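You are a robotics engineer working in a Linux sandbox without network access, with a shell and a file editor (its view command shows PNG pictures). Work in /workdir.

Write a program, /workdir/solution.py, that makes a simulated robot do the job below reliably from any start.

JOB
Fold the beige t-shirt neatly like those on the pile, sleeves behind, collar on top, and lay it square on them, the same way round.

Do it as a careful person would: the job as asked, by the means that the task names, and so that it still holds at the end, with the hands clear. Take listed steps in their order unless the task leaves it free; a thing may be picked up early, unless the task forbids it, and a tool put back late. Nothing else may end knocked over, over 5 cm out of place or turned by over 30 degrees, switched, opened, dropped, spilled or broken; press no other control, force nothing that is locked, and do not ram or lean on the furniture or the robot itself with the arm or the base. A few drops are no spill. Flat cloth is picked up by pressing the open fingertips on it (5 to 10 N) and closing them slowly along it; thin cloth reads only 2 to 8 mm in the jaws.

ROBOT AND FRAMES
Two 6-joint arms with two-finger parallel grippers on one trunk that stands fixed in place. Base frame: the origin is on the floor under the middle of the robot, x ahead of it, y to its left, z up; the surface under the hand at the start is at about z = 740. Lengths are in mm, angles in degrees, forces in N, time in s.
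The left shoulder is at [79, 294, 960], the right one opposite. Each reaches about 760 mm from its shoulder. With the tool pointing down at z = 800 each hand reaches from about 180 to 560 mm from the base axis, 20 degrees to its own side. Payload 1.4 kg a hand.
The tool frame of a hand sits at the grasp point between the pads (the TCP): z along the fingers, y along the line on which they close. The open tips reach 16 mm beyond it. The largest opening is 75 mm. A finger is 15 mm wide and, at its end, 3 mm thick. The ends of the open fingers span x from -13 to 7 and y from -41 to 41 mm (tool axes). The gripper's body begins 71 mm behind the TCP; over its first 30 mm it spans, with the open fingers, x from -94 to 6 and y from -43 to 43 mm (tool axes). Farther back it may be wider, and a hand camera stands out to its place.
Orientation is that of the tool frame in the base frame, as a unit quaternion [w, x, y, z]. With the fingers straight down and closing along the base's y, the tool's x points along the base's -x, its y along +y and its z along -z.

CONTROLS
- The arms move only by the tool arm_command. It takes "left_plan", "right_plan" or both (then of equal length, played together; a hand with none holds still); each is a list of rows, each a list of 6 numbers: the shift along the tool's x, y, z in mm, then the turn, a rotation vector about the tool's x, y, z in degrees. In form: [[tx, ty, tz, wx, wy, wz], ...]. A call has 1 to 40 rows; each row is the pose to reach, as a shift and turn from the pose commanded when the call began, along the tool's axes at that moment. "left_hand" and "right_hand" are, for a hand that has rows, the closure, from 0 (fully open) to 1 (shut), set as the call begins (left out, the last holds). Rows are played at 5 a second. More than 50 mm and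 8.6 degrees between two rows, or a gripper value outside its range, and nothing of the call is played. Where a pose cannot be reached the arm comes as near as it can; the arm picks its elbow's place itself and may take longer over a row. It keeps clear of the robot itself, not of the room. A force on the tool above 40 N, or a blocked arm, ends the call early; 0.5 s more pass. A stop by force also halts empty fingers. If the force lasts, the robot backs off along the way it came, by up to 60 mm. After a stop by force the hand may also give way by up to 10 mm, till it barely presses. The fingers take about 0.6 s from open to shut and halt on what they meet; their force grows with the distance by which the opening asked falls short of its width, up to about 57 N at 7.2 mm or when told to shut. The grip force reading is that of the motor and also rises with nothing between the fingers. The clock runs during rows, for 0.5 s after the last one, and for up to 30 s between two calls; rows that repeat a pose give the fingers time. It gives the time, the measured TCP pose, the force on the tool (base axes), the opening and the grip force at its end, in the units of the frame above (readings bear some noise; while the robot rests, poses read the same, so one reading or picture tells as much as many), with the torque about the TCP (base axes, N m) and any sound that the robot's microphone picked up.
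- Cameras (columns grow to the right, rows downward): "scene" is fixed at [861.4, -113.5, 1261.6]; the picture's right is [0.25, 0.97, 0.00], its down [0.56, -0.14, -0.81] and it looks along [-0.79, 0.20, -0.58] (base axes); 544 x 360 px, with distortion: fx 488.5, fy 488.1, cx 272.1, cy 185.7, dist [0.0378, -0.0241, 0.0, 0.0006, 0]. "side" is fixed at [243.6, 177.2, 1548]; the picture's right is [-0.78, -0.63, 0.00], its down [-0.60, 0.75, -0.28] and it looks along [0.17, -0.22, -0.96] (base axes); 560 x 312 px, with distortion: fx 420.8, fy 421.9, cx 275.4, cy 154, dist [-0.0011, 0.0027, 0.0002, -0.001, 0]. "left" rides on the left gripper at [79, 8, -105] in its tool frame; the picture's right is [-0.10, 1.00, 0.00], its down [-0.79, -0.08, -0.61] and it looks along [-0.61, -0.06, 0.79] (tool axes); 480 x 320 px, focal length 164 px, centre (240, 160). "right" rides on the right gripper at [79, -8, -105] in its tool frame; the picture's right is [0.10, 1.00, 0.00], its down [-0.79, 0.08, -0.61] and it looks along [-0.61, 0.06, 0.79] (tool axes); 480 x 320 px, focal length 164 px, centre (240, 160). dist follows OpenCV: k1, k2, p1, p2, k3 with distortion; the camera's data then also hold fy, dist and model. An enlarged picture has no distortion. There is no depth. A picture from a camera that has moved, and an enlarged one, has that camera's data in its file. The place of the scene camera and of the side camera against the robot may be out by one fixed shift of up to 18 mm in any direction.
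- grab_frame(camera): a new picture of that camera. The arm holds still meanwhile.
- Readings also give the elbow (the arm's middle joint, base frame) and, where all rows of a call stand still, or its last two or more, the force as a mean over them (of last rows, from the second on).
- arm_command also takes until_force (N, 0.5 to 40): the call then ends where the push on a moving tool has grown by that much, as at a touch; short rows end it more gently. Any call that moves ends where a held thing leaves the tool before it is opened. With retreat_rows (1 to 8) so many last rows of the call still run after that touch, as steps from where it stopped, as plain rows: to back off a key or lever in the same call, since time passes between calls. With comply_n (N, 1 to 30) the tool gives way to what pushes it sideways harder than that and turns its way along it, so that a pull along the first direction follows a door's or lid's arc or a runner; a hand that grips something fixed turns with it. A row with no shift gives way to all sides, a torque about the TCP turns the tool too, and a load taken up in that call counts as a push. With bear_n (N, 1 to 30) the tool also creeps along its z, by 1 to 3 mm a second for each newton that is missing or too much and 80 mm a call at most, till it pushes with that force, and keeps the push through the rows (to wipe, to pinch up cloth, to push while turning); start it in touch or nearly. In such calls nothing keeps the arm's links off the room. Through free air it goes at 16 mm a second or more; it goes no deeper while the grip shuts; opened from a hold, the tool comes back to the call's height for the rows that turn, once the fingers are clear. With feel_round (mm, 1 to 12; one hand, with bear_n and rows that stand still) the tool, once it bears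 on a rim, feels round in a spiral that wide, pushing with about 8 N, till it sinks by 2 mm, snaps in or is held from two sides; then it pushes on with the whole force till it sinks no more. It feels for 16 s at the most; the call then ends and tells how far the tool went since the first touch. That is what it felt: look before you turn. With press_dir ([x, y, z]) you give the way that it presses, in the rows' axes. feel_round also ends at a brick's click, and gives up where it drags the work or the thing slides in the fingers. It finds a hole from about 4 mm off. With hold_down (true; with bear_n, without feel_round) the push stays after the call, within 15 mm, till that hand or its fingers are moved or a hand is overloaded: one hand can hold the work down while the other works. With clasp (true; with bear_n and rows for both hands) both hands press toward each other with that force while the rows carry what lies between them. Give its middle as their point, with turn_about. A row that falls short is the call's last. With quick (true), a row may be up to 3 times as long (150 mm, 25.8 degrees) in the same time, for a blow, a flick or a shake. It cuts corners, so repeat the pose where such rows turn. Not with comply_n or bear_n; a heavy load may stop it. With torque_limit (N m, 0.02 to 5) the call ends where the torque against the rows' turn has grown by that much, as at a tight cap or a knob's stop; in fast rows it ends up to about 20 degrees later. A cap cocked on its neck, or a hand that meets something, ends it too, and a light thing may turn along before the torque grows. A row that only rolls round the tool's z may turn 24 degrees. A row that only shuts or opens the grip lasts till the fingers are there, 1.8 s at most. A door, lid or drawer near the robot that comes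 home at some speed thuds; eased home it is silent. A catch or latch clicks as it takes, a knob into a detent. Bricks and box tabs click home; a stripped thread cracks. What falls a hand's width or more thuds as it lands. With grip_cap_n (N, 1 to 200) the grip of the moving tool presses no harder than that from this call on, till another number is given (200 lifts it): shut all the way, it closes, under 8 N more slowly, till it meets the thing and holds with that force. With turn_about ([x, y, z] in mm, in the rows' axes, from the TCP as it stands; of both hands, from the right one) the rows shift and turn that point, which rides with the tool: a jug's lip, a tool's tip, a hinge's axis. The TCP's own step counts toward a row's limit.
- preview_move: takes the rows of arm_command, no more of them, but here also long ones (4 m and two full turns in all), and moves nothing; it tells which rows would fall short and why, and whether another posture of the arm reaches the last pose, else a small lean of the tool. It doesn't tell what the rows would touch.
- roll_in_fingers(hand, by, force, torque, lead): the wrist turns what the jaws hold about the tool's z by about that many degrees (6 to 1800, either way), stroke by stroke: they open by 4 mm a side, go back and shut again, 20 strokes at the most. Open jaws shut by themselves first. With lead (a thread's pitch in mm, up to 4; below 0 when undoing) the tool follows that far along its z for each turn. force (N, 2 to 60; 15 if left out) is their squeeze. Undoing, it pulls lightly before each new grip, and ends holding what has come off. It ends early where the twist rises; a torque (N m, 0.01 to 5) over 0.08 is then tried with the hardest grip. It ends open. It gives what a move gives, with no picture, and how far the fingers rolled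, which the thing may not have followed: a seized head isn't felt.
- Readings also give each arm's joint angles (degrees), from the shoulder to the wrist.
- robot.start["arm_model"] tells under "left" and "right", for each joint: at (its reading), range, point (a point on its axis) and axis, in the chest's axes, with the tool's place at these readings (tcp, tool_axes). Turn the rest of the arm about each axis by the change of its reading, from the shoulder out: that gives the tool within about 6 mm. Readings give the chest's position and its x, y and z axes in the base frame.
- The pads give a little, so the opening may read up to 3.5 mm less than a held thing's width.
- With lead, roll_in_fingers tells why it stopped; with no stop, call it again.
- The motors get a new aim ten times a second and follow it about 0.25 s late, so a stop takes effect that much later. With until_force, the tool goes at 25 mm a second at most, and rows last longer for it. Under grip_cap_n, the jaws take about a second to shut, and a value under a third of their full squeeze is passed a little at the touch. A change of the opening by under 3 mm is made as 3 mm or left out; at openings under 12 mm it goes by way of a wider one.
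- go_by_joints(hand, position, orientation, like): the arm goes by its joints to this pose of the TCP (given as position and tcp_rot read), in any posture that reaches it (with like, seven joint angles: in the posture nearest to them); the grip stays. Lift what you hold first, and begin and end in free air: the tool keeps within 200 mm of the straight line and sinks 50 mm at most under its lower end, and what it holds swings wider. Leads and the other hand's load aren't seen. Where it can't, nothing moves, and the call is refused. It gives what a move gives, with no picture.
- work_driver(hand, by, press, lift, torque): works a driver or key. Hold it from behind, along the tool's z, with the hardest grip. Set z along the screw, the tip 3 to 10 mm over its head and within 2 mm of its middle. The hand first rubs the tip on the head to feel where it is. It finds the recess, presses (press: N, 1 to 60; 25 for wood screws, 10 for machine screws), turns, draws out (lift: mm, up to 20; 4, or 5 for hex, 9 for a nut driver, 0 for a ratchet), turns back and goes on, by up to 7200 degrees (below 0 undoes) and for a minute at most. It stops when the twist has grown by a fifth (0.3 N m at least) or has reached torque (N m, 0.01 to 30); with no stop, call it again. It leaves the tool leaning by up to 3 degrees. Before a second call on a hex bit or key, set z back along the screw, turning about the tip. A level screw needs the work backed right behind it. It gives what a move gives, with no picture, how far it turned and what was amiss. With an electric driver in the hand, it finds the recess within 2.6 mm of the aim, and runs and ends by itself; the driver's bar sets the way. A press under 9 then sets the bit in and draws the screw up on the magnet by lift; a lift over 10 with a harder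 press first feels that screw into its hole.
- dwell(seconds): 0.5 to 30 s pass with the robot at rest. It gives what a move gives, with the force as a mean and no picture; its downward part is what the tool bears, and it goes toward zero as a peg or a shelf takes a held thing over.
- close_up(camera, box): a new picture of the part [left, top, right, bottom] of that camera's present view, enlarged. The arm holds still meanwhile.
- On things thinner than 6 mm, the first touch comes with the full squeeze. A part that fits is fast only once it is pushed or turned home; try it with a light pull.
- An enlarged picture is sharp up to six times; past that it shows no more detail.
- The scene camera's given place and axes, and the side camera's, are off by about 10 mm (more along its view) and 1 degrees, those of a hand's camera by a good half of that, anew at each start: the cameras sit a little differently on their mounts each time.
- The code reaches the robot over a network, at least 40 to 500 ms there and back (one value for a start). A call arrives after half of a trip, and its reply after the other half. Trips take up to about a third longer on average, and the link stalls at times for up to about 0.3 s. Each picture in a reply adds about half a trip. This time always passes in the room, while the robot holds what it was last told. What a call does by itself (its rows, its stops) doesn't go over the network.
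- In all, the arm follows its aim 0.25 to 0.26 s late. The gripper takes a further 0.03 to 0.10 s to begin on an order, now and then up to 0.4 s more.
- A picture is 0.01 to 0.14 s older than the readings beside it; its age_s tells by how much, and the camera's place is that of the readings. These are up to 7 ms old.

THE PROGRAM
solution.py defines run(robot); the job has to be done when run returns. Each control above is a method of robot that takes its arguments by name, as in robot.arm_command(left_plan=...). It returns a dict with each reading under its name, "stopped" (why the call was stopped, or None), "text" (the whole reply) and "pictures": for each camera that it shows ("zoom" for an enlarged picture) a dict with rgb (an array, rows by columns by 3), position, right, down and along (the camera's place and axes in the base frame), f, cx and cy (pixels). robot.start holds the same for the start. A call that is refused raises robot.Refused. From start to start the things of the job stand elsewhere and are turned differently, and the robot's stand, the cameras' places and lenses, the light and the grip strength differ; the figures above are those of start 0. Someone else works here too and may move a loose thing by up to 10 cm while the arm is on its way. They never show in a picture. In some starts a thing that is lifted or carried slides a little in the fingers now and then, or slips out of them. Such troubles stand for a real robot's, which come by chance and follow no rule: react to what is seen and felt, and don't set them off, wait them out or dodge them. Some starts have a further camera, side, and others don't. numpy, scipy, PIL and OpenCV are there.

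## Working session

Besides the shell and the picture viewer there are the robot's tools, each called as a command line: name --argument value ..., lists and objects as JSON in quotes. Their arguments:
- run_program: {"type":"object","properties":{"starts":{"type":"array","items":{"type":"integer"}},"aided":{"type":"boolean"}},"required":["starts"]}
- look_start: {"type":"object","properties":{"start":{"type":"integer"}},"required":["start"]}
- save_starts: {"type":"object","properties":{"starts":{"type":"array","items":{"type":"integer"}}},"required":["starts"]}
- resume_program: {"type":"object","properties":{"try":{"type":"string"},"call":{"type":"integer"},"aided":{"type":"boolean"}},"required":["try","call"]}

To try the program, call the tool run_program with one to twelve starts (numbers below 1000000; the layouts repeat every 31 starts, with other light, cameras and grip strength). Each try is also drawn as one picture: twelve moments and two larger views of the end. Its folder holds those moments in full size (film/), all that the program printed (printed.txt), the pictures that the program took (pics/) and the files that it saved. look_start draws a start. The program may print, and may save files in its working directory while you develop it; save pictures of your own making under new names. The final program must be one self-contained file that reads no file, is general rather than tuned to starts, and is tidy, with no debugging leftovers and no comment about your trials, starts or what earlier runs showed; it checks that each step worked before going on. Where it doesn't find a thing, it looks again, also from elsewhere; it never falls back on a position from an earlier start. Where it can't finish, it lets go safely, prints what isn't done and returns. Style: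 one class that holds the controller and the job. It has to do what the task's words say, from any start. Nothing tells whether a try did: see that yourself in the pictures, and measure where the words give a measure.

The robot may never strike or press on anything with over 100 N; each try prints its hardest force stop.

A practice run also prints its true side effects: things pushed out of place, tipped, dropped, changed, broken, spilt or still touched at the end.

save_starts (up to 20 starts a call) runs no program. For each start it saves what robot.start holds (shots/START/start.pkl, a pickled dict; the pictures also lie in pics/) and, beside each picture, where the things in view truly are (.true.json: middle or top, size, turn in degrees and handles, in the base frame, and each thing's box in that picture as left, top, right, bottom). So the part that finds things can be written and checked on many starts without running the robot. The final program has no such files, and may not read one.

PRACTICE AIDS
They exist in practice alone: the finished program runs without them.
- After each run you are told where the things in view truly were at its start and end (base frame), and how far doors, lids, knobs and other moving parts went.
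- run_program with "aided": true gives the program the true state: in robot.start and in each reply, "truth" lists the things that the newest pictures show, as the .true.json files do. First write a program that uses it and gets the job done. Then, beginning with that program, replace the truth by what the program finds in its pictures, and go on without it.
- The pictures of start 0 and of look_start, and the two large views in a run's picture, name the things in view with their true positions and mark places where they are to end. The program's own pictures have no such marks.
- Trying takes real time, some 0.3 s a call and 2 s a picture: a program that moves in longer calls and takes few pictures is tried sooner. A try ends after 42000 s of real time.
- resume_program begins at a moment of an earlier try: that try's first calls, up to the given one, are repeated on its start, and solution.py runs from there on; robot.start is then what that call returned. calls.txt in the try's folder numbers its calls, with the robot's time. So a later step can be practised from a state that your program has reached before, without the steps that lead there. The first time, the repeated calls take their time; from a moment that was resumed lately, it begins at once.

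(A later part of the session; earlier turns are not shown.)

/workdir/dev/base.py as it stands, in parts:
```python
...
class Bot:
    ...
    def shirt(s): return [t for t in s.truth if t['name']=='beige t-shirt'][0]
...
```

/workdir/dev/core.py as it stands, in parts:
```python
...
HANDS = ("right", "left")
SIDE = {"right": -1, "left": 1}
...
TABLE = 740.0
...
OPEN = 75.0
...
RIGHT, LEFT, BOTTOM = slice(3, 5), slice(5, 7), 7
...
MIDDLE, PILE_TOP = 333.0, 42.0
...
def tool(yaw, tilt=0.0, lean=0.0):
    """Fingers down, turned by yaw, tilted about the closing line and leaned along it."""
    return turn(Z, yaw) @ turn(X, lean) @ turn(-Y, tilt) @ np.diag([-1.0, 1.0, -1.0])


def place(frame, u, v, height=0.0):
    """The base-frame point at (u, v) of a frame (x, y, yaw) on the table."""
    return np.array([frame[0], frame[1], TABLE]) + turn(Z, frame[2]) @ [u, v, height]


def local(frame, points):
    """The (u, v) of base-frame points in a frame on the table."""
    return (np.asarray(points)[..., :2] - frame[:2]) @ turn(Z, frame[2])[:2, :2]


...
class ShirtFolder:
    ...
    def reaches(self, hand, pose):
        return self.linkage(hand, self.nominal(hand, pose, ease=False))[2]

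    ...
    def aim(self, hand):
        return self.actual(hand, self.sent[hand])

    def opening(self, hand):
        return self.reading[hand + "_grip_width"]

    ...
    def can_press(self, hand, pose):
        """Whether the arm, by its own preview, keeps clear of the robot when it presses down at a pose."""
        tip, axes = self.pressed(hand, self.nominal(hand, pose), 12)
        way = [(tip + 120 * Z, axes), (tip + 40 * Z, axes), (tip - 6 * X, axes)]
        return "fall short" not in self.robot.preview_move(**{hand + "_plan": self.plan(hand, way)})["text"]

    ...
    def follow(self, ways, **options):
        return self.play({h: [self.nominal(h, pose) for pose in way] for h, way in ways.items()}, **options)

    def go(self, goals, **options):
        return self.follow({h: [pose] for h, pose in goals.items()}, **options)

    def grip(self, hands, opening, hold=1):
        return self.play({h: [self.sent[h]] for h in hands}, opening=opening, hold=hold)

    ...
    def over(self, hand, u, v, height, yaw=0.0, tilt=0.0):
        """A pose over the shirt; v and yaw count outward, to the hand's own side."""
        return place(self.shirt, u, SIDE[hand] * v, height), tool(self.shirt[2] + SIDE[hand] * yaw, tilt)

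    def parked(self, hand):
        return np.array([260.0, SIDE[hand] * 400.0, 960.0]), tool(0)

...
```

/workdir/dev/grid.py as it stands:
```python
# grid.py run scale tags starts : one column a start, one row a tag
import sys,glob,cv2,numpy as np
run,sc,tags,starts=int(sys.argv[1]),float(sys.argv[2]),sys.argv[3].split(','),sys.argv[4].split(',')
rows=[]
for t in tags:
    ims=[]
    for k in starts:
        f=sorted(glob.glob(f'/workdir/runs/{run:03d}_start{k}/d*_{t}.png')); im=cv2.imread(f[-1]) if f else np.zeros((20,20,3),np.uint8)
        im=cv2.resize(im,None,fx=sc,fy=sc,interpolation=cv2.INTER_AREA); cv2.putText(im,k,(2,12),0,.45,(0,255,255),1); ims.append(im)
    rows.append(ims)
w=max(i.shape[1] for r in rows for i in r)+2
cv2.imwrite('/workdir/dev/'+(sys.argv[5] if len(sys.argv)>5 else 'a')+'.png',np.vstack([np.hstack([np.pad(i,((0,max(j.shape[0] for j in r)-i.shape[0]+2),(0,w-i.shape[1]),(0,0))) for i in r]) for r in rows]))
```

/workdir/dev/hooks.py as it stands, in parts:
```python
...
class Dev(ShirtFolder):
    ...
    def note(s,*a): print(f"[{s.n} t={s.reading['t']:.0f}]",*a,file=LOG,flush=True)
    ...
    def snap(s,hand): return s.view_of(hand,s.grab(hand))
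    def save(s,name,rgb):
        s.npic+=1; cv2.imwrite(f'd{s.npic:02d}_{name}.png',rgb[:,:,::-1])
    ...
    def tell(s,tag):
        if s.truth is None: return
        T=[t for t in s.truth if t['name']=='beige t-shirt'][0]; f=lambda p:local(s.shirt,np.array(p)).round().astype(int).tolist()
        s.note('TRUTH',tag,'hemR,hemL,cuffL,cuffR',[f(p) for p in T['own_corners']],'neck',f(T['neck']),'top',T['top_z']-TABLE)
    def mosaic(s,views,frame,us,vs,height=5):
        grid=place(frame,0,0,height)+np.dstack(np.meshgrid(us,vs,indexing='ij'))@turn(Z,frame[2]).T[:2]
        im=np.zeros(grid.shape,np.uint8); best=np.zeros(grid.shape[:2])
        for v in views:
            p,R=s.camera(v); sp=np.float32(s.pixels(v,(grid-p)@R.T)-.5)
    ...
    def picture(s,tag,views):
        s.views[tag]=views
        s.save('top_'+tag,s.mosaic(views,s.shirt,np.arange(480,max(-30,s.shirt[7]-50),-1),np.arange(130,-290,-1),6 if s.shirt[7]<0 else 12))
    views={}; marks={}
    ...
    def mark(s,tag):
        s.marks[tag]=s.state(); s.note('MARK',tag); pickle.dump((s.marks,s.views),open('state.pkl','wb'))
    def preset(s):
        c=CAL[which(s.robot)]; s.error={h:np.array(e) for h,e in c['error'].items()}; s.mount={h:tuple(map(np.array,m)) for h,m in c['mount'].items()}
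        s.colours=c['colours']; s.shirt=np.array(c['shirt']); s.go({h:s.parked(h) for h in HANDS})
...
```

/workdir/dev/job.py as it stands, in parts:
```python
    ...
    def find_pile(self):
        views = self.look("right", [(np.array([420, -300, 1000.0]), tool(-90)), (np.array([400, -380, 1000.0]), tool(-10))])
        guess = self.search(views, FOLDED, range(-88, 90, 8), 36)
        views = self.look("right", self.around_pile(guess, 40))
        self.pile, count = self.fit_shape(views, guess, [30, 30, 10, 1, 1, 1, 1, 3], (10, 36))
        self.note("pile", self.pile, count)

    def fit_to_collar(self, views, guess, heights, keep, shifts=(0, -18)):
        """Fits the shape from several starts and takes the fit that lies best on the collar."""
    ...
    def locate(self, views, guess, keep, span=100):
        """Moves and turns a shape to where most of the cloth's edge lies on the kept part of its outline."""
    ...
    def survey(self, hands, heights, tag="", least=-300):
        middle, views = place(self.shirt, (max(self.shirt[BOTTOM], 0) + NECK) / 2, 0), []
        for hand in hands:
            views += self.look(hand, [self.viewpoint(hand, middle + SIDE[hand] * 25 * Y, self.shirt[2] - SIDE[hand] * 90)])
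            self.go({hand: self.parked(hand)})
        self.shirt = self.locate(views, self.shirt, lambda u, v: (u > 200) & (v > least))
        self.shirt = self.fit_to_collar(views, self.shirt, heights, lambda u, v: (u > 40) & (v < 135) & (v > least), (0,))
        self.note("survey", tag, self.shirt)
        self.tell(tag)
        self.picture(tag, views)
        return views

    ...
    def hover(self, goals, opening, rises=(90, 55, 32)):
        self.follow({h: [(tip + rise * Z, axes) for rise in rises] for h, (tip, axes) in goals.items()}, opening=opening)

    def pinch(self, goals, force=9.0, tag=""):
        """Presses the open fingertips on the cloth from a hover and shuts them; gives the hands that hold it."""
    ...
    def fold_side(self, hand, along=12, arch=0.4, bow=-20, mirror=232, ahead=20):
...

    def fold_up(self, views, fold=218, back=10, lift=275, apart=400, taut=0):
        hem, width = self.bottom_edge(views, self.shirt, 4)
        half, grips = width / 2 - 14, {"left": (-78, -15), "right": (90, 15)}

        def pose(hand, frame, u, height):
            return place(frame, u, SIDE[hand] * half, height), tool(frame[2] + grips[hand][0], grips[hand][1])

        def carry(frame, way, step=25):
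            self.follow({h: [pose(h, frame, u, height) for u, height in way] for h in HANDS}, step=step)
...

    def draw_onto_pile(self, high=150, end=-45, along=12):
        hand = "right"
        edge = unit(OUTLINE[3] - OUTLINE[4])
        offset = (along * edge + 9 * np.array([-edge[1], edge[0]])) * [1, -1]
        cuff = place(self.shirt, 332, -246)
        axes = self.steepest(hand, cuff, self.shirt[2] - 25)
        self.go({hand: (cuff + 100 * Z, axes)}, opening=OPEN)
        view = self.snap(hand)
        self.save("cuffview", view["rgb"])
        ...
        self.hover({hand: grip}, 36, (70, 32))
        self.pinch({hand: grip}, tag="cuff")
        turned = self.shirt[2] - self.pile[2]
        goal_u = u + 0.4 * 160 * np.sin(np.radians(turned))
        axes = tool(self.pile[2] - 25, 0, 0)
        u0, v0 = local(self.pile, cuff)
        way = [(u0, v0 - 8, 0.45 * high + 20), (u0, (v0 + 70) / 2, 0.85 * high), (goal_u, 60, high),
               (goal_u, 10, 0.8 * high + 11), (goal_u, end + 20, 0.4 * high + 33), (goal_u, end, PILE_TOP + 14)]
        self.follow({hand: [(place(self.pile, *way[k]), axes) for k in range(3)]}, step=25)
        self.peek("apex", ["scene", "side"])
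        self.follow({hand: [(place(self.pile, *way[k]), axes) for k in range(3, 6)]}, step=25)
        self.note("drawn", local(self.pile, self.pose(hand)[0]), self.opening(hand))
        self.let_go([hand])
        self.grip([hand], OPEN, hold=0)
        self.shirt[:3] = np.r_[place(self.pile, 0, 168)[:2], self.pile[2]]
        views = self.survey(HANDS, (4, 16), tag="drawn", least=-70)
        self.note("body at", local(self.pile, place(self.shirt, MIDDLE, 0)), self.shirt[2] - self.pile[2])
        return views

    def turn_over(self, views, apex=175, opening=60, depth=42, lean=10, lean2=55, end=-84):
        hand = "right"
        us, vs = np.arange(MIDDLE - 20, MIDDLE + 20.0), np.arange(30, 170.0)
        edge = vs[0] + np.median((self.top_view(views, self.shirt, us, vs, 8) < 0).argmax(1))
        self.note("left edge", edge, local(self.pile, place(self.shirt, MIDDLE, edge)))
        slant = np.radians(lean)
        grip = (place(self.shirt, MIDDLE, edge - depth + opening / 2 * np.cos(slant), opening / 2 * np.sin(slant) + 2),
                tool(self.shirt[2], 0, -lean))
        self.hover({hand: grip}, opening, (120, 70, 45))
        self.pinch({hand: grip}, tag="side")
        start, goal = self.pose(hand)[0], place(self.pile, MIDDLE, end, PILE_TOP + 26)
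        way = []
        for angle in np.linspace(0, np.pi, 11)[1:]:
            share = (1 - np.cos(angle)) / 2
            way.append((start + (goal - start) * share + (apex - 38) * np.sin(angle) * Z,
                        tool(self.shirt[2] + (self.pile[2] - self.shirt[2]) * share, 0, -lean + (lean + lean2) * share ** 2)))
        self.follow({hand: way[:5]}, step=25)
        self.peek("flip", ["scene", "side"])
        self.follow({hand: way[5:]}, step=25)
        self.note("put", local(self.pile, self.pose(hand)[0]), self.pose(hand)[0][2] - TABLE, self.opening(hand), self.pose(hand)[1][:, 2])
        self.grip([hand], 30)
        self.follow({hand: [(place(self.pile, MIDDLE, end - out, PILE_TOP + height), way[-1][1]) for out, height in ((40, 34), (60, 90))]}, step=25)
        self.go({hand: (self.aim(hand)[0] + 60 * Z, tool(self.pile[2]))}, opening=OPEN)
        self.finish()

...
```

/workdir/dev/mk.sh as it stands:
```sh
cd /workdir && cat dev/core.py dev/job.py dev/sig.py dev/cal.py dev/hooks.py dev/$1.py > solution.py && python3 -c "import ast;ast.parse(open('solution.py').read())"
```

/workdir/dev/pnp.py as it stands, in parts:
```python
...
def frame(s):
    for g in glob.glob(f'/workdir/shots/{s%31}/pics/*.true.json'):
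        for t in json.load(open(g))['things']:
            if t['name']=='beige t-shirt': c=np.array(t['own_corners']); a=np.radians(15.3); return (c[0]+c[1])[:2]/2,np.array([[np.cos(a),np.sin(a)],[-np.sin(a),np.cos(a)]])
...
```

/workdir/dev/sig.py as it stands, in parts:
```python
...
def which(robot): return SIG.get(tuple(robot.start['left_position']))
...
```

```bash
cd /workdir; python3 dev/grid.py 19 0.62 top_half,top_drawn,final,final2 0,1,3,5,6,9 a; python3 dev/grid.py 19 0.62 top_half,top_drawn,final,final2 15,16,22,23,25,27 b; for k in 0 1 3 5 6 9 15 16 22 23 25 27; do echo == $k; grep -hE "VARIANT|line|dragged|body at|Error|\.\. " runs/019_start$k/log.txt | cut -c1-200 | sed 's/\[[0-9]* t=[0-9]*\] //'; done
```

```text
== 0
VARIANT {'back': 10, 'lift': 275} 90 130 {'opening': 60, 'depth': 42}
   .. None ['left hand out of reach, approached as far as the arm can: row 14 (row 14: the arm would meet the other arm; short by 6.0 mm and 1.0 degrees)']
   .. None ['right hand out of reach, approached as far as the arm can: row 2 (row 2: the arm would meet the other arm; short by 14.0 mm and 0.0 degrees)']
line [203.2  20.8] 9.752059283255202 10 275
   .. None ['right hand out of reach, approached as far as the arm can: row 3 (row 3: the arm would meet the other arm; short by 6.0 mm and 0.0 degrees)']
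   .. None ['left hand out of reach, approached as far as the arm can: row 17 (row 17: the arm would meet the other arm; short by 22.0 mm and 3.0 degrees)']
dragged [-66.1  28.4] [  18.7  400.   400.    88.5   91.3 -100. ] wanted 9.752059283255202
   .. None ['right hand out of reach, approached as far as the arm can: row 2 (row 2: the arm would meet the other arm; short by 8.0 mm and 2.0 degrees)']
cuff at [310.5 206.9] body at [277.4 445.4] 7.566022637625876
body at [354.5 188.3] -6.358106246039028
== 1
VARIANT {'back': 55, 'lift': 235} 150 175 {'opening': 60, 'depth': 42}
   .. None ['left hand out of reach, approached as far as the arm can: row 14 (row 14: the arm would meet the other arm; short by 6.0 mm and 1.0 degrees)']
   .. None ['the right forearm leant on something, up to 7 N']
line [192.2   3.4] 5.618445498395076 55 235
   .. None ['the left forearm leant on something, up to 11 N']
   .. None ['left hand out of reach, approached as far as the arm can: row 1 (row 1: the arm would meet the other arm; short by 13.0 mm and 1.0 degrees)', 'right hand out of reach, approache
dragged [ 75.2 -15.7] [  15.2  400.   400.    60.8   89.8 -100. ] wanted 5.618445498395076
   .. None ['right hand out of reach, approached as far as the arm can: row 2 (row 2: the arm would meet the other arm; short by 16.0 mm and 0.0 degrees)', 'the left forearm leant on somethi
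   .. None ['the left forearm leant on something, up to 7 N']
   .. None ['the right forearm leant on something, up to 7 N']
  File "solution.py", line 838, in run
  File "solution.py", line 722, in draw_onto_pile
TypeError: unsupported operand type(s) for +: 'NoneType' and 'float'
== 3
VARIANT {'back': 10, 'lift': 275} 210 215 {'opening': 44, 'depth': 28}
line [195.8  17.7] 10.031052407199864 10 275
   .. None ['right hand out of reach, approached as far as the arm can: row 4 (row 4: the arm would meet the other arm; short by 14.0 mm and 1.0 degrees)']
   .. None ['left hand out of reach, approached as far as the arm can: row 13 (row 13: the arm would meet the other arm; short by 6.0 mm and 1.0 degrees)']
dragged [-97.6 -26.7] [   5.3  400.   400.    93.8   94.4 -100. ] wanted 10.031052407199864
   .. None ['right hand out of reach, approached as far as the arm can: row 1 (row 1: the arm would meet the other arm; short by 20.0 mm and 1.0 degrees)']
cuff at [210.4 169.1] body at [244.7 393.8] -3.0086232422986345
body at [282.6 162.6] 2.3535863622940543
== 5
VARIANT {'back': 55, 'lift': 235} 90 175 {'opening': 44, 'depth': 28}
line [145.  -18.5] 16.987014048986868 20 263
dragged [-56.4  42.2] [  31.1  400.   400.    90.3   89.4 -100. ] wanted 16.987014048986868
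cuff at [359.3 207.9] body at [298.  443.3] 14.149669147843905
body at [347.  187.2] -1.7402407544443665
== 6
VARIANT {'back': 10, 'lift': 275} 150 215 {'opening': 60, 'depth': 42}
line [242.1 -46. ] 2.699279931265732 10 275
   .. None ['left hand out of reach, approached as far as the arm can: row 4 (row 4: the arm would meet the other arm; short by 11.0 mm and 0.0 degrees)']
dragged [-93.  -14.5] [  11.3  400.   400.    94.5   92.7 -100. ] wanted 2.699279931265732
cuff at [290.4 171.8] body at [251.3 410.2] 9.33429626239502
body at [292.5 169.6] 12.887576112228082
== 9
VARIANT {'back': 55, 'lift': 235} 210 130 {'opening': 60, 'depth': 42}
   .. None ['left hand out of reach, approached as far as the arm can: row 15 (row 15: the arm would meet the other arm; short by 15.0 mm and 2.0 degrees)', 'right hand out of reach, approac
   .. None ['left hand out of reach, approached as far as the arm can: row 1 (row 1: the arm would meet the other arm; short by 21.0 mm and 1.0 degrees)']
line [217.2 -13.4] 3.9096124139344326 55 235
   .. stopped in row 3 (left hand): the arm was blocked (arm near the other arm); the commanded pose is now the measured one ['left hand out of reach, approached as far as the arm can: row 3
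   .. None ['right hand out of reach, approached as far as the arm can: row 13 (row 13: the arm would meet the other arm; short by 11.0 mm and 0.0 degrees)']
dragged [-36.6  33.5] [  20.6  400.   400.    76.8   91.8 -100. ] wanted 3.9096124139344326
   .. None ['right hand out of reach, approached as far as the arm can: row 1 (row 1: the arm would meet the other arm; short by 15.0 mm and 3.0 degrees)']
   .. None ['right hand out of reach, approached as far as the arm can: row 11 (row 11: the arm would meet the other arm; short by 5.0 mm and 0.0 degrees)']
cuff at [363.8 229.9] body at [298.8 471. ] 16.584280284842077
body at [363.2 171.5] -16.81242385186076
== 15
VARIANT {'back': 10, 'lift': 275} 90 215 {'opening': 44, 'depth': 28}
   .. None ['left hand out of reach, approached as far as the arm can: row 14 (row 14: the arm would meet the other arm; short by 7.0 mm and 1.0 degrees)']
line [145.  -16.9] 24.85534963476369 10 275
   .. None ['right hand out of reach, approached as far as the arm can: row 3 (row 3: the arm would meet the other arm; short by 10.0 mm and 0.0 degrees)']
   .. None ['left hand out of reach, approached as far as the arm can: row 17 (row 17: the arm would meet the other arm; short by 13.0 mm and 2.0 degrees)']
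dragged [-71.6  62.2] [  36.8  400.   400.    84.7   84.4 -100. ] wanted 24.85534963476369
   .. None ['right hand out of reach, approached as far as the arm can: row 2 (row 2: the arm would meet the other arm; short by 8.0 mm and 3.0 degrees)', 'the left forearm leant on somethin
   .. stopped in row 1 (left hand): the arm was blocked (forearm on the other arm); the commanded pose is now the measured one ['left hand out of reach, approached as far as the arm can: row
   .. None ['right hand out of reach, approached as far as the arm can: row 3 (row 3: joint 6 at its end (1 is at the shoulder); short by 20.0 mm and 0.0 degrees)']
cuff at [367.2 195.4] body at [328.8 431.7] 8.072413060285971
body at [335.6 171. ] -0.8644597567422885
== 16
VARIANT {'back': 55, 'lift': 235} 150 130 {'opening': 44, 'depth': 28}
line [210.8 -31. ] 5.758850022999226 55 235
   .. None ['left hand out of reach, approached as far as the arm can: row 2 (row 2: the arm would meet the other arm; short by 10.0 mm and 0.0 degrees)']
   .. None ['left hand out of reach, approached as far as the arm can: row 12 (row 12: the arm would meet the other arm; short by 5.0 mm and 0.0 degrees)']
dragged [-82.4 -34.2] [   5.3  400.   400.    82.3   83.8 -100. ] wanted 5.758850022999226
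   .. stopped in row 2 (left hand): the arm was blocked (arm near the other arm); the commanded pose is now the measured one ['left hand out of reach, approached as far as the arm can: row 1
   .. None ['left hand out of reach, approached as far as the arm can: row 7 (row 7: the arm would meet the other arm; short by 7.0 mm and 0.0 degrees)']
cuff at [257.1 153.7] body at [261.5 399.1] 0.12969607529250915
body at [322.7 188.5] -5.461428552297588
== 22
VARIANT {'back': 10, 'lift': 275} 210 175 {'opening': 60, 'depth': 42}
   .. None ['left hand out of reach, approached as far as the arm can: row 14 (row 14: the arm would meet the other arm; short by 4.0 mm and 1.0 degrees)']
   .. None ['left hand out of reach, approached as far as the arm can: row 1 (row 1: the arm would meet the other arm; short by 25.0 mm and 2.0 degrees)']
line [245.1 -64.4] 3.3956281726238835 10 275
   .. None ['left hand out of reach, approached as far as the arm can: row 3 (row 3: the arm would meet the other arm; short by 11.0 mm and 0.0 degrees)', 'right hand out of reach, approache
dragged [-88.   23.9] [  21.8  400.   400.    63.8   87.9 -100. ] wanted 3.3956281726238835
   .. None ['right hand out of reach, approached as far as the arm can: row 5 (row 5: the arm would meet the other arm; short by 15.0 mm and 1.0 degrees)']
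cuff at [339.1 221.2] body at [242.5 450.2] 24.725123178820624
body at [352.8 182.7] -11.133027322546653
== 23
VARIANT {'back': 55, 'lift': 235} 90 130 {'opening': 60, 'depth': 42}
line [333.  -77.8] 3.023731426033013 55 235
   .. None ['left hand out of reach, approached as far as the arm can: row 3 (row 3: the arm would meet the other arm; short by 20.0 mm and 0.0 degrees)', 'right hand out of reach, approache
dragged [-69.5  32.5] [  24.3  400.   400.    81.1   87.6 -100. ] wanted 3.023731426033013
cuff at [357.5 228.9] body at [220.3 425.5] 33.27424401837365
body at [334.1 170.9] 11.734649631681929
== 25
VARIANT {'back': 10, 'lift': 275} 150 175 {'opening': 44, 'depth': 28}
line [145.   31.9] 19.21857243753508 10 275
dragged [-58.7  55.4] [  22.   400.   400.   100.    86.6 -100. ] wanted 19.21857243753508
cuff at [316.  207.1] body at [305.3 455.5] 3.0166377181584814
body at [319.8 186.1] 0.9086121688432698
== 27
VARIANT {'back': 55, 'lift': 235} 210 215 {'opening': 44, 'depth': 28}
   .. None ['left hand out of reach, approached as far as the arm can: row 15 (row 15: the arm would meet the other arm; short by 8.0 mm and 1.0 degrees)']
   .. None ['left hand out of reach, approached as far as the arm can: row 1 (row 1: the arm would meet the other arm; short by 23.0 mm and 1.0 degrees)']
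line [302.1 -42.1] 3.9821013169295867 55 235
   .. None ['right hand out of reach, approached as far as the arm can: row 3 (row 3: the arm would meet the other arm; short by 13.0 mm and 1.0 degrees)']
dragged [-63.8  19.7] [  19.6  400.   400.    83.6   95.2 -100. ] wanted 3.9821013169295867
   .. None ['left hand out of reach, approached as far as the arm can: row 3 (row 3: the arm would meet the other arm; short by 4.0 mm and 1.0 degrees)']
cuff at [347.6 220.5] body at [272.7 453.4] 17.291094748513473
body at [355.  171.4] -12.318932003434139
```

View /workdir/dev/a.png

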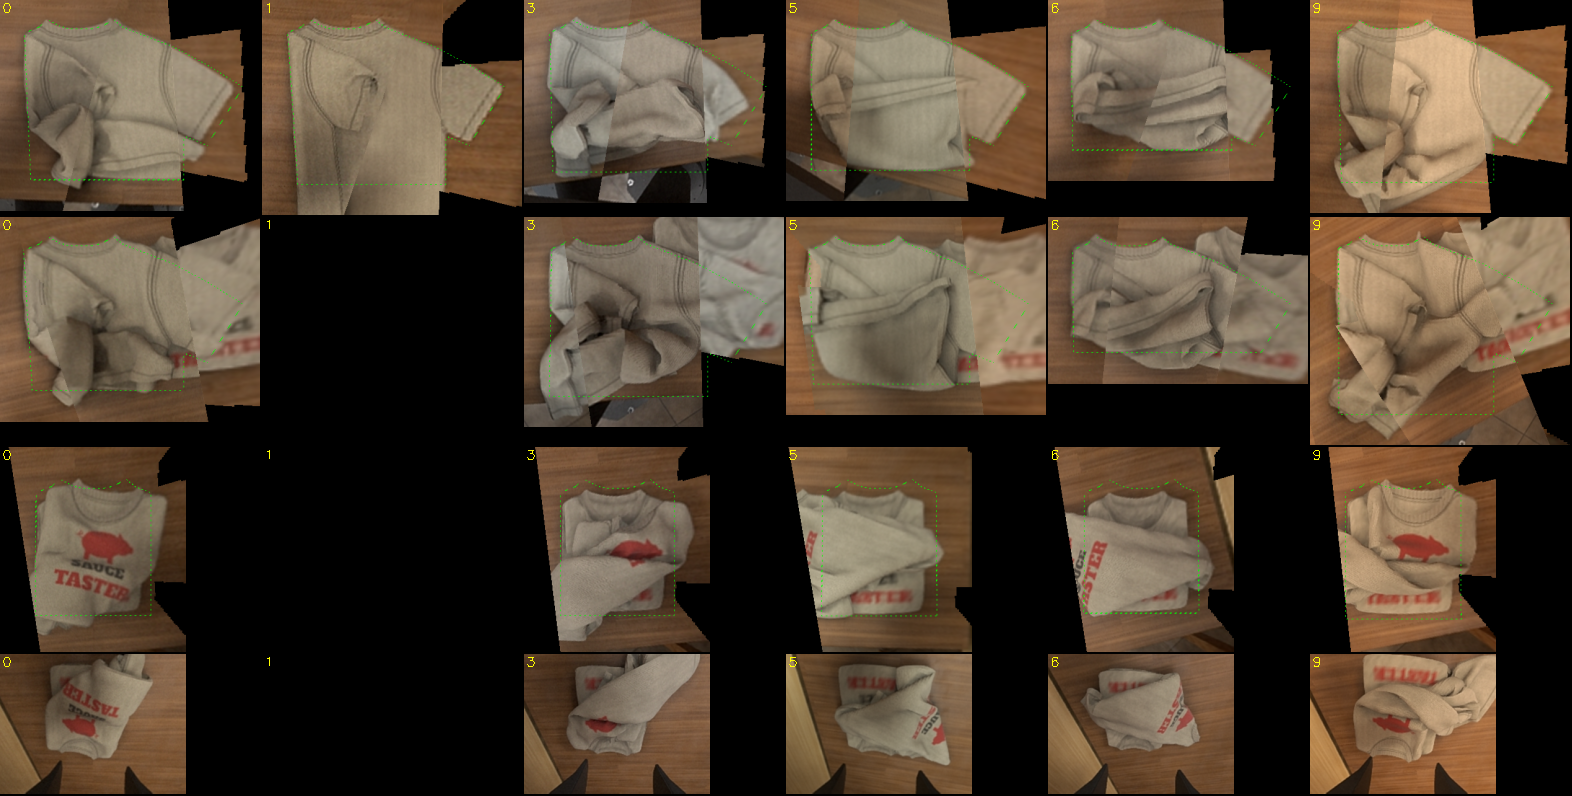

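View /workdir/dev/b.png

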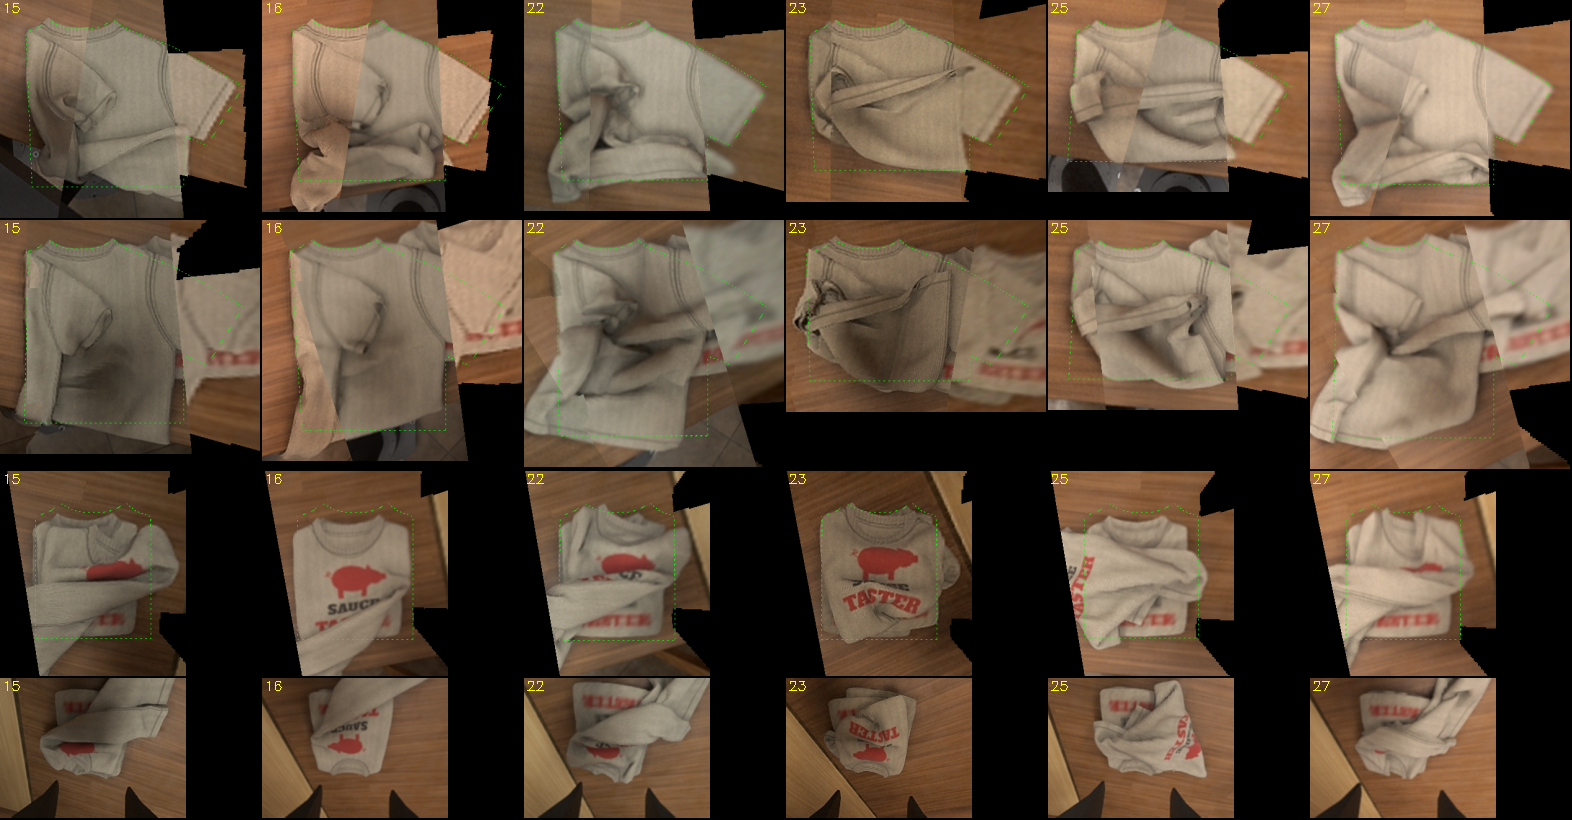

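```bash
cd /workdir; ls runs | tail -14 | tr '\n' ' '
```

```text
018_start6 018_start9 019_start0 019_start1 019_start15 019_start16 019_start22 019_start23 019_start25 019_start27 019_start3 019_start5 019_start6 019_start9 
```

```bash
cd /workdir; for k in 5 25 23; do echo == $k; grep -hE "edge|inset|pressed|shut|laid|TRUTH|survey|drawn|put" runs/019_start$k/log.txt | cut -c1-210 | sed 's/\[[0-9]* t=[0-9]*\] //; s/array//g'; done; python3 dev/grid.py 19 0.9 top_half,top_drawn,apex_scene,flip_scene 5,25,23 a
```

```text
== 5
pressed cuff {'left': (([-3.7,  1.7,  0.2]), [-3.6, 2.6, 6.9])}
shut {'left': (([-2.4,  0.1,  0.4]), 2.0, [1.6, 1.4, 7.3])}
drawn in [0. 0. 0.] 23.973528897564286
survey left [ 228.8 -119.3   18.1  400.   400.    94.5   87.1 -100. ]
TRUTH left hemR,hemL,cuffL,cuffR [[8, -162], [14, 84], [347, -50], [353, -251]] neck [442, 1] top 25.0
edge [10.0, 2.0] -167.0 94.0 2.279226021426703
hem inset {'right': 9, 'left': 70} [ 245.9 -152.1   20.4] 261.0
pressed hem {'right': (([-0.7, -0.9,  3.6]), [-2.7, 0.8, 11.9]), 'left': (([-1. , -0.8,  2.2]), [2.6, -2.7, 9.2])}
shut {'right': (([8.3, 0.5, 3.5]), 3.1, [-2.0, 1.6, 10.2]), 'left': (([-3.2, -0.9,  1.9]), 3.1, [-0.3, -1.7, 7.3])}
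TRUTH lifted hemR,hemL,cuffL,cuffR [[207, -182], [224, 44], [329, -45], [348, -251]] neck [440, -1] top 156.0
laid {'right': (([ 338.6, -153.9]), 31, 2.7), 'left': (([338.1,  75.7]), 35, 3.1)}
survey half [  30.9 -236.1   31.1  400.   400.    89.7   89.4  206.4]
TRUTH half hemR,hemL,cuffL,cuffR [[341, -161], [301, 57], [329, -44], [347, -249]] neck [439, 1] top 60.0
pressed cuff {'right': (([0.5, 0.1, 3.2]), [1.3, -0.7, 9.7])}
shut {'right': (([-0.3,  6.3,  3.3]), 2.7, [-1.5, 0.8, 9.2])}
drawn [351.  -38.4] 2.4
survey drawn [ 116.4 -382.1   15.2  400.   400.    79.8   92.9  210.7]
TRUTH drawn hemR,hemL,cuffL,cuffR [[353, -133], [302, 59], [328, -39], [340, -225]] neck [436, 4] top 75.0
MARK drawn
left edge 107.0 [350.3 294.1]
pressed side {'right': (([-0.4,  0.3,  3.2]), [1.5, 1.1, 7.0])}
shut {'right': (([ 0.7, -4.3,  3.8]), 2.7, [0.4, -0.9, 8.0])}
put [333.1 -79.7] 73.0516971461467 2.7 [ 0.3  0.3 -0.9]
TRUTH final hemR,hemL,cuffL,cuffR [[390, 35], [321, -84], [339, 138], [348, -39]] neck [449, 181] top 82.0
== 25
pressed cuff {'left': (([-0. ,  0.5,  1.6]), [0.6, 0.9, 9.3])}
shut {'left': (([ 1.9, -3.1,  1.6]), 2.1, [-3.3, -0.5, 8.5])}
drawn in [0. 0. 0.] 27.25079456376814
survey left [ 288.5   16.3   18.6  400.   400.    94.9   86.2 -100. ]
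TRUTH left hemR,hemL,cuffL,cuffR [[16, -160], [38, 79], [369, -52], [360, -255]] neck [453, -6] top 24.0
edge [7.0, 11.0] -162.0 93.0 -1.1751332372393646
hem inset {'right': 9, 'left': 70} [308.  -13.5  17.4] 255.0
pressed hem {'right': (([-7.9, -4.8, -0.8]), [-1.7, -1.8, 7.2]), 'left': (([ 0.7, -1.9,  5. ]), [0.4, -1.1, 8.5])}
shut {'right': (([-4.5, -3.6, -0.9]), 1.7, [-0.6, 0.1, 5.4]), 'left': (([-1.5, -1.8,  4.9]), 6.9, [1.6, -2.8, 9.4])}
TRUTH lifted hemR,hemL,cuffL,cuffR [[259, -198], [240, 21], [334, -55], [361, -253]] neck [447, -2] top 150.0
laid {'right': (([ 334.2, -148.2]), 33, 1.7), 'left': (([334.6,  79.8]), 31, 3.1)}
survey half [ 44.7   3.8  22.2 400.  400.  114.7  83.2 220.4]
TRUTH half hemR,hemL,cuffL,cuffR [[332, -151], [308, 62], [334, -58], [357, -254]] neck [445, -3] top 57.0
pressed cuff {'right': (([-1.9, -0.6,  2.7]), [1.4, 0.7, 7.7])}
shut {'right': (([-2.5,  0.6,  2.4]), 2.3, [1.1, 0.7, 7.5])}
drawn [336.9 -41.3] 2.3
survey drawn [ 142.6 -234.4   20.1  400.   400.   110.4   84.5  224.4]
TRUTH drawn hemR,hemL,cuffL,cuffR [[354, -107], [314, 64], [342, -56], [359, -232]] neck [452, -1] top 80.0
MARK drawn
left edge 92.0 [318.3 278.1]
pressed side {'right': (([-1.9, -2.2,  5.8]), [1.5, 1.4, 10.6])}
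shut {'right': (([-0.4, -7.8,  7.2]), 4.0, [1.7, 1.7, 10.4])}
put [332.1 -81.5] 72.45482418167694 4.0 [ 0.2  0.6 -0.8]
TRUTH final hemR,hemL,cuffL,cuffR [[360, 26], [330, -104], [330, 122], [355, -48]] neck [439, 178] top 92.0
== 23
pressed cuff {'left': (([-3.6,  1. , -0.1]), [-2.8, 1.3, 7.6])}
shut {'left': (([-1.6, -1.7,  0.3]), 2.1, [-2.2, -0.1, 7.3])}
drawn in [0. 0. 0.] 25.014131192082385
survey left [ 224.7 -109.6   17.   400.   400.    87.6   83.6 -100. ]
TRUTH left hemR,hemL,cuffL,cuffR [[10, -172], [18, 59], [350, -52], [356, -258]] neck [442, -5] top 24.0
edge [11.0, 6.0] -171.0 89.0 1.4320961841646465
hem inset {'right': 9, 'left': 70} [ 244.8 -146.4   18.5] 260.0
pressed hem {'right': (([-1. , -1. ,  1.6]), [-0.6, -0.6, 8.7]), 'left': (([-1.8, -3.5,  4.1]), [-3.3, 3.4, 8.2])}
shut {'right': (([4.7, 0.1, 1.8]), 1.8, [-0.2, 1.7, 8.8]), 'left': (([-1. , -2.4,  3.7]), 6.4, [-0.7, -0.3, 8.8])}
TRUTH lifted hemR,hemL,cuffL,cuffR [[198, -196], [238, 27], [340, -50], [353, -256]] neck [441, -4] top 175.0
laid {'right': (([ 341.3, -159.3]), 42, 1.6), 'left': (([330.5,  73.3]), 41, 3.3)}
survey half [ 195.1 -166.2   24.   400.   400.    78.4   92.1  205.9]
TRUTH half hemR,hemL,cuffL,cuffR [[369, -160], [306, 52], [340, -45], [355, -251]] neck [441, 2] top 70.0
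pressed cuff {'right': (([-7.1,  0.7,  2.5]), [2.4, 0.0, 8.4])}
shut {'right': (([-7.6,  6.3,  2.8]), 2.5, [-2.7, -0.2, 7.5])}
drawn [371.3 -40.8] 2.4
survey drawn [ 237.9 -314.7    2.5  400.   400.    86.    97.7  221.2]
TRUTH drawn hemR,hemL,cuffL,cuffR [[379, -135], [316, 61], [342, -39], [332, -223]] neck [445, 0] top 70.0
MARK drawn
left edge 99.5 [313.9 268.3]
pressed side {'right': (([-2.1, -1.1,  1. ]), [-5.8, -2.3, 6.9])}
shut {'right': (([-2.7, -7.2,  1.1]), 8.2, [-1.8, -1.0, 8.1])}
put [332.8 -83.9] 75.8356360059372 7.8 [ 0.6  0.4 -0.7]
TRUTH final hemR,hemL,cuffL,cuffR [[412, 50], [363, -138], [357, 33], [381, -47]] neck [443, -15] top 98.0
```

View /workdir/dev/a.png

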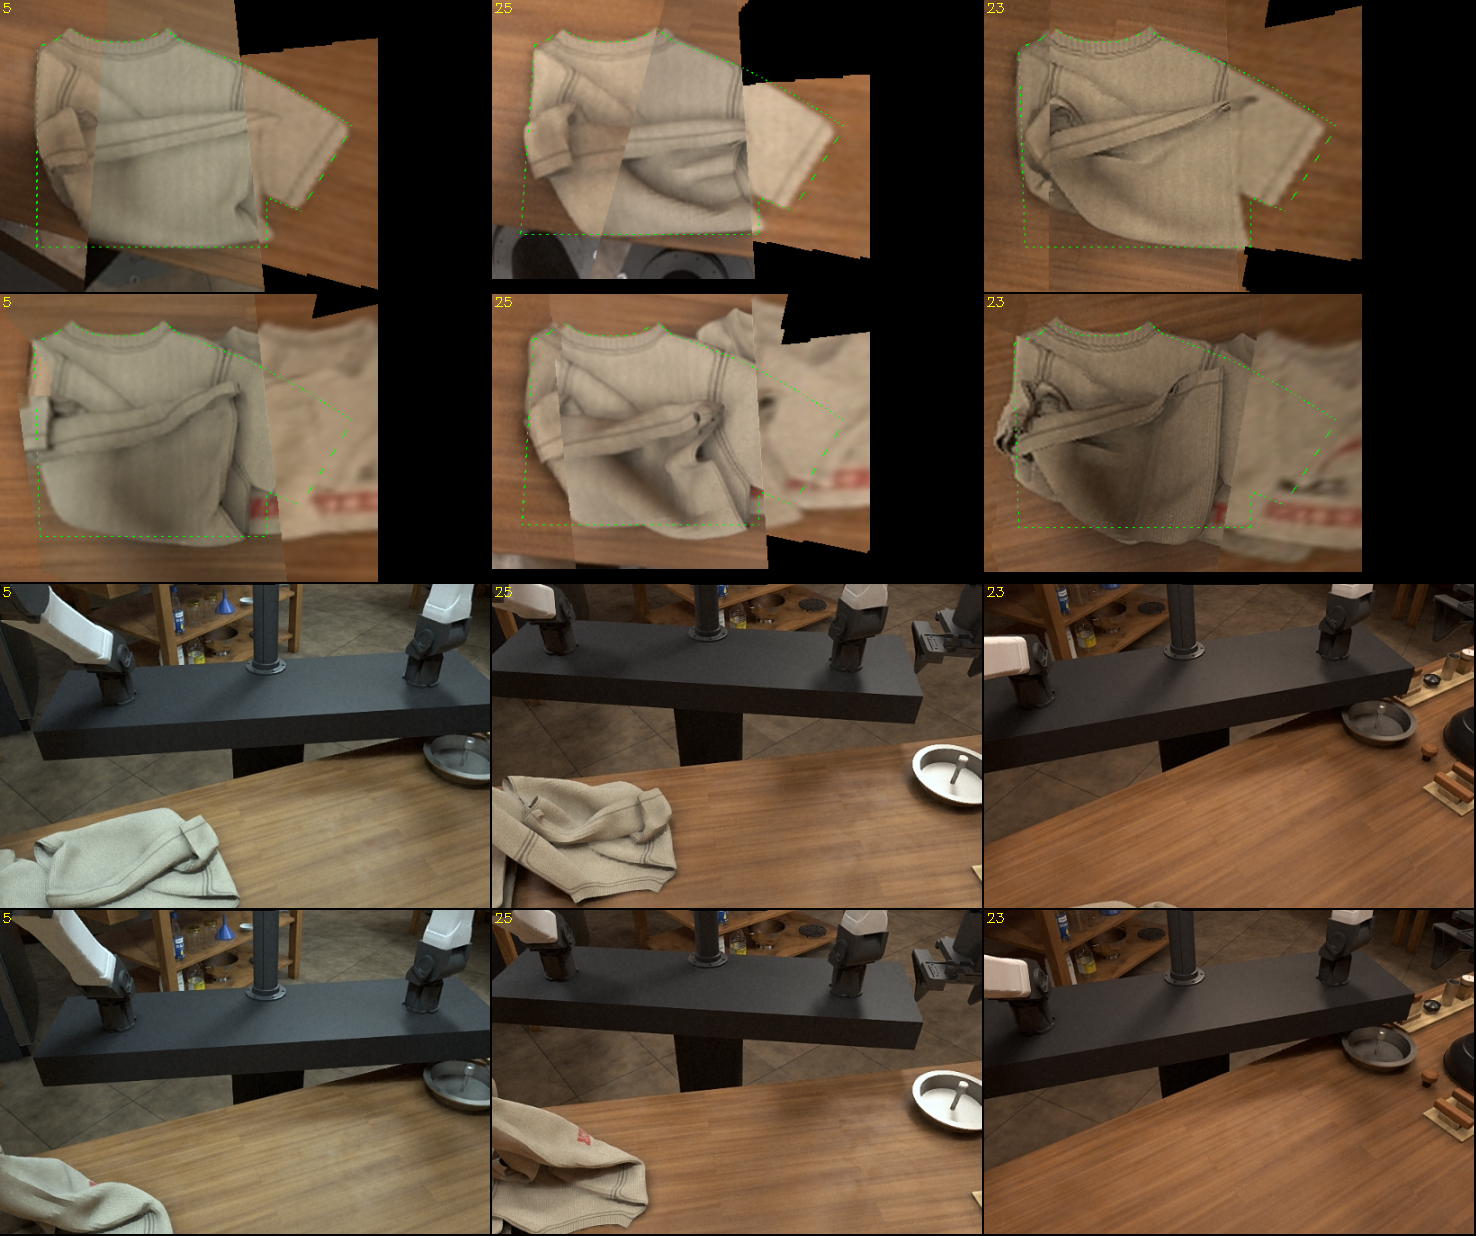

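```bash
cd /workdir; python3 - <<'EOF'
s=open('dev/job.py').read()
i=s.index('    def fold_up('); j=s.index('    def draw_onto_pile(')
s=s[:i]+'''    def hem_grip(self, hand):
        """The outermost place on the hem where the hand can press, as (inset, v, yaw, tilt)."""
        self.go({hand: self.over(hand, 90, 130, 170, -80, 0)})
        turns = ((-90, 10), (-90, -10), (-75, -20), (-60, -25))
        for inset in range(9, 70, 10):
            for v in range(152, 70, -13):
                for yaw, tilt in turns:
                    pose = self.over(hand, inset, v, 3, yaw, tilt)
                    if self.reaches(hand, pose) and self.can_press(hand, pose):
                        return inset, v, yaw, tilt
        raise RuntimeError("the hem is out of reach")

    def fold_up(self, fold=216, lift=200, taut=0, roll=True):
        grips = {}
        for hand in HANDS[::-1]:
            grips[hand] = self.hem_grip(hand)
        self.note("hem grips", grips)

        def carry(frame, way, step=25):
            self.follow({h: [(place(frame, u, SIDE[h] * grips[h][1], height), tool(frame[2] - SIDE[h] * 90, 5))
                             for u, height in way] for h in HANDS}, step=step)
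        goals = {h: self.over(h, inset, v, 2, yaw, tilt) for h, (inset, v, yaw, tilt) in grips.items()}
        self.hover(goals, 36)
        self.pinch(goals, tag="hem")
        self.follow({h: [(tip + 25 * Z, axes), (tip + 90 * Z + 15 * X, axes)] for h, (tip, axes) in goals.items()}, step=25)
        radius = fold - max(grip[0] for grip in grips.values()) - 14
        u, v = local(self.shirt, place(self.pile, MIDDLE, 0))
        aside = max(0, v + 395)
        wanted = np.clip(u + (aside - v) * np.tan(np.radians(self.shirt[2] - self.pile[2])), 150, MIDDLE)
        line = np.r_[place(self.shirt, wanted - MIDDLE, aside)[:2], self.shirt[2]]
        back = 45
        while any(place(line, fold - back, SIDE[h] * grips[h][1])[0] < 225 or
                  np.linalg.norm((place(line, fold - back, SIDE[h] * grips[h][1]) - self.base[h])[:2]) < 215 for h in HANDS):
            back -= 5
        self.note("line", wanted, aside, back)
        for attempt in range(2):
            hold = self.aim("left")[1]
            self.follow({h: [(place(line, fold - back, SIDE[h] * grips[h][1], lift), tool(line[2] + SIDE[h] * grips[h][2], grips[h][3]))] for h in HANDS}, step=25)
            carry(line, [(fold + 10, radius - 10)])
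            self.note("lifted", {h: self.opening(h) for h in HANDS}, radius, lift)
            views = self.views["lift"] = [self.snap(h) for h in HANDS]
            guess = np.r_[place(line, 20, 0)[:2], self.shirt[2:]]
            self.shirt = self.fit_to_collar(views, self.locate(views, guess, lambda u, v: u > 290), (3,), lambda u, v: u > 290, (0,))
            beyond = local(line, place(self.shirt, MIDDLE, 0))[0] - MIDDLE
            self.note("dragged", beyond, local(line, place(self.shirt, MIDDLE, 0))[1], self.shirt[2] - line[2])
            self.tell("lifted")
            if beyond < 15:
                break
            lift += 0.9 * beyond
        self.save("liftview", np.hstack([v["rgb"] for v in views]))
        carry(self.shirt, [(fold + (radius + taut * a / 80) * np.sin(np.radians(a)), radius * np.cos(np.radians(a))) for a in (15, 40, 60)]
              + [(fold + radius + taut - 4, 22)])
        self.note("laid", {h: (local(self.shirt, self.pose(h)[0]), round(self.pose(h)[0][2] - TABLE), self.opening(h)) for h in HANDS})
        self.grip(HANDS, 30)
        carry(self.shirt, [(fold + radius + taut + 25, 28), (fold + radius + taut + 30, 110)])
        self.go({h: (self.aim(h)[0] + 60 * Z + 60 * SIDE[h] * Y, self.aim(h)[1]) for h in HANDS}, opening=OPEN)
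        self.go({"left": self.parked("left")})
        self.shirt[BOTTOM] = fold
        return self.survey(HANDS, (3, 8), tag="half")

'''+s[j:]
s=s.replace("lambda u, v: (u > 40) & (v < 135) & (v > least), (0,))","lambda u, v: (u > 40) & (v > least), (0,))")
s=s.replace("def draw_onto_pile(self, high=150, end=-45, along=12):","def draw_onto_pile(self, high=150, end=-45, along=12, tuck=False):")
s=s.replace('''        self.follow({hand: [(place(self.pile, *way[k]), axes) for k in range(3)]}, step=25)
''','''        if tuck:
            self.follow({hand: [(place(self.shirt, u, v + dv, height), grip[1]) for dv, height in ((15, 45), (80, 70), (160, 65), (215, 45), (160, 110))]}, step=30)
            way[:2] = [(u0, v0 + 100, 150), (u0, (v0 + 100) / 2, max(high, 140))]
        self.follow({hand: [(place(self.pile, *way[k]), axes) for k in range(3)]}, step=25)
''')
s=s.replace("lean2=55, end=-84","lean2=55, end=-80")
open('dev/job.py','w').write(s)
h=open('dev/hooks.py').read()
h=h.replace("np.arange(130,-290,-1)","np.arange(290 if tag=='half' else 130,-290,-1)")
h=h.replace("""'top',T['top_z']-TABLE)
""","""'top',T['top_z']-TABLE)
        if tag=='final':
            P=max([t for t in s.truth if t['name'].startswith('folded')] or [None],key=lambda t:t and t['centre'][2])
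            if P: s.note('ONPILE',[local(np.r_[P['centre'][:2],P['yaw']+90],np.array(p)).round().astype(int).tolist() for p in T['corners']+[T['neck']]],T['top_z']-782)
""")
open('dev/hooks.py','w').write(h)
EOF
cat > dev/e17.py <<'EOF'
def run(robot):
    b=Dev(robot); b.preset(); b.find_pile(); b.go({'right':b.parked('right')}); b.mark('start')
    i=[0,1,3,5,6,9,15,16,22,23,25,27].index(which(robot))
    pull=[dict(high=90),dict(high=190),dict(high=140,tuck=True)][i%3]; apex=[130,175,215][(i+i//3)%3]; pin=[dict(opening=60,depth=42),dict(opening=44,depth=26)][(i//2)%2]; arch=[.4,.7][i%2]
    b.note('VARIANT',arch,pull,apex,pin)
    try:
        v=b.fold_up(); b.mark('half')
        v=b.fold_side('left',ahead=5,bow=0,arch=arch,mirror=238); b.mark('left')
        v=b.draw_onto_pile(**pull); b.mark('drawn')
        b.turn_over(v,apex,**pin); b.mark('end')
    except Exception as e:
        import traceback; b.note(traceback.format_exc())
EOF
cat > dev/lg.sh <<'EOF'
# lg.sh run pattern starts...
r=$1; p=$2; shift; shift
for k in "$@"; do echo "== $k"; grep -hE "$p" /workdir/runs/0${r}_start$k/log.txt | sed 's/\[[0-9]* t=[0-9]*\] //; s/array//g; s/hand out of reach, approached as far as the arm can//; s/\([0-9]\.[0-9]\)[0-9]*/\1/g; s/  */ /g' | cut -c1-190; done
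EOF
sh dev/mk.sh e17; python3 dev/fake.py 22 | grep -E "grips|line|dragged|Trace|Error|UNRE|end"; python3 dev/fake.py 6 | grep -E "grips|line|dragged|Trace|Error|UNRE|end";  python3 dev/fake.py 3 | grep -E "grips|line|dragged|Trace|Error|UNRE|end"
```

```text
[14 t=24] hem grips {'left': (9, 152, -90, 10), 'right': (9, 152, -90, 10)}
[18 t=30] line 218.79302581179937 0 45
[22 t=33] dragged 91.79551011441941 19.74882894525402 4.325833180002228
[26 t=36] dragged 91.69181812050124 19.611416066641166 4.391873804284597
[86 t=133] MARK end
[14 t=24] hem grips {'left': (9, 152, -90, 10), 'right': (9, 152, -90, 10)}
[18 t=30] line 243.5734842792626 0 40
[22 t=33] dragged 82.86023968014587 2.1032916569400153 -1.9043776514995763
[26 t=36] dragged 82.82983699014733 1.0753164815020866 -1.9249437489068004
[85 t=131] MARK end
[14 t=25] hem grips {'left': (9, 152, -90, 10), 'right': (9, 152, -90, 10)}
[18 t=30] line 190.27980292471238 36.617385628128886 -15
[22 t=33] dragged 109.73902156705356 -49.129883444154096 -2.3322526120205733
[26 t=36] dragged 109.76938054877797 -49.1297739917871 -2.3125999728040334
[86 t=134] MARK end
```

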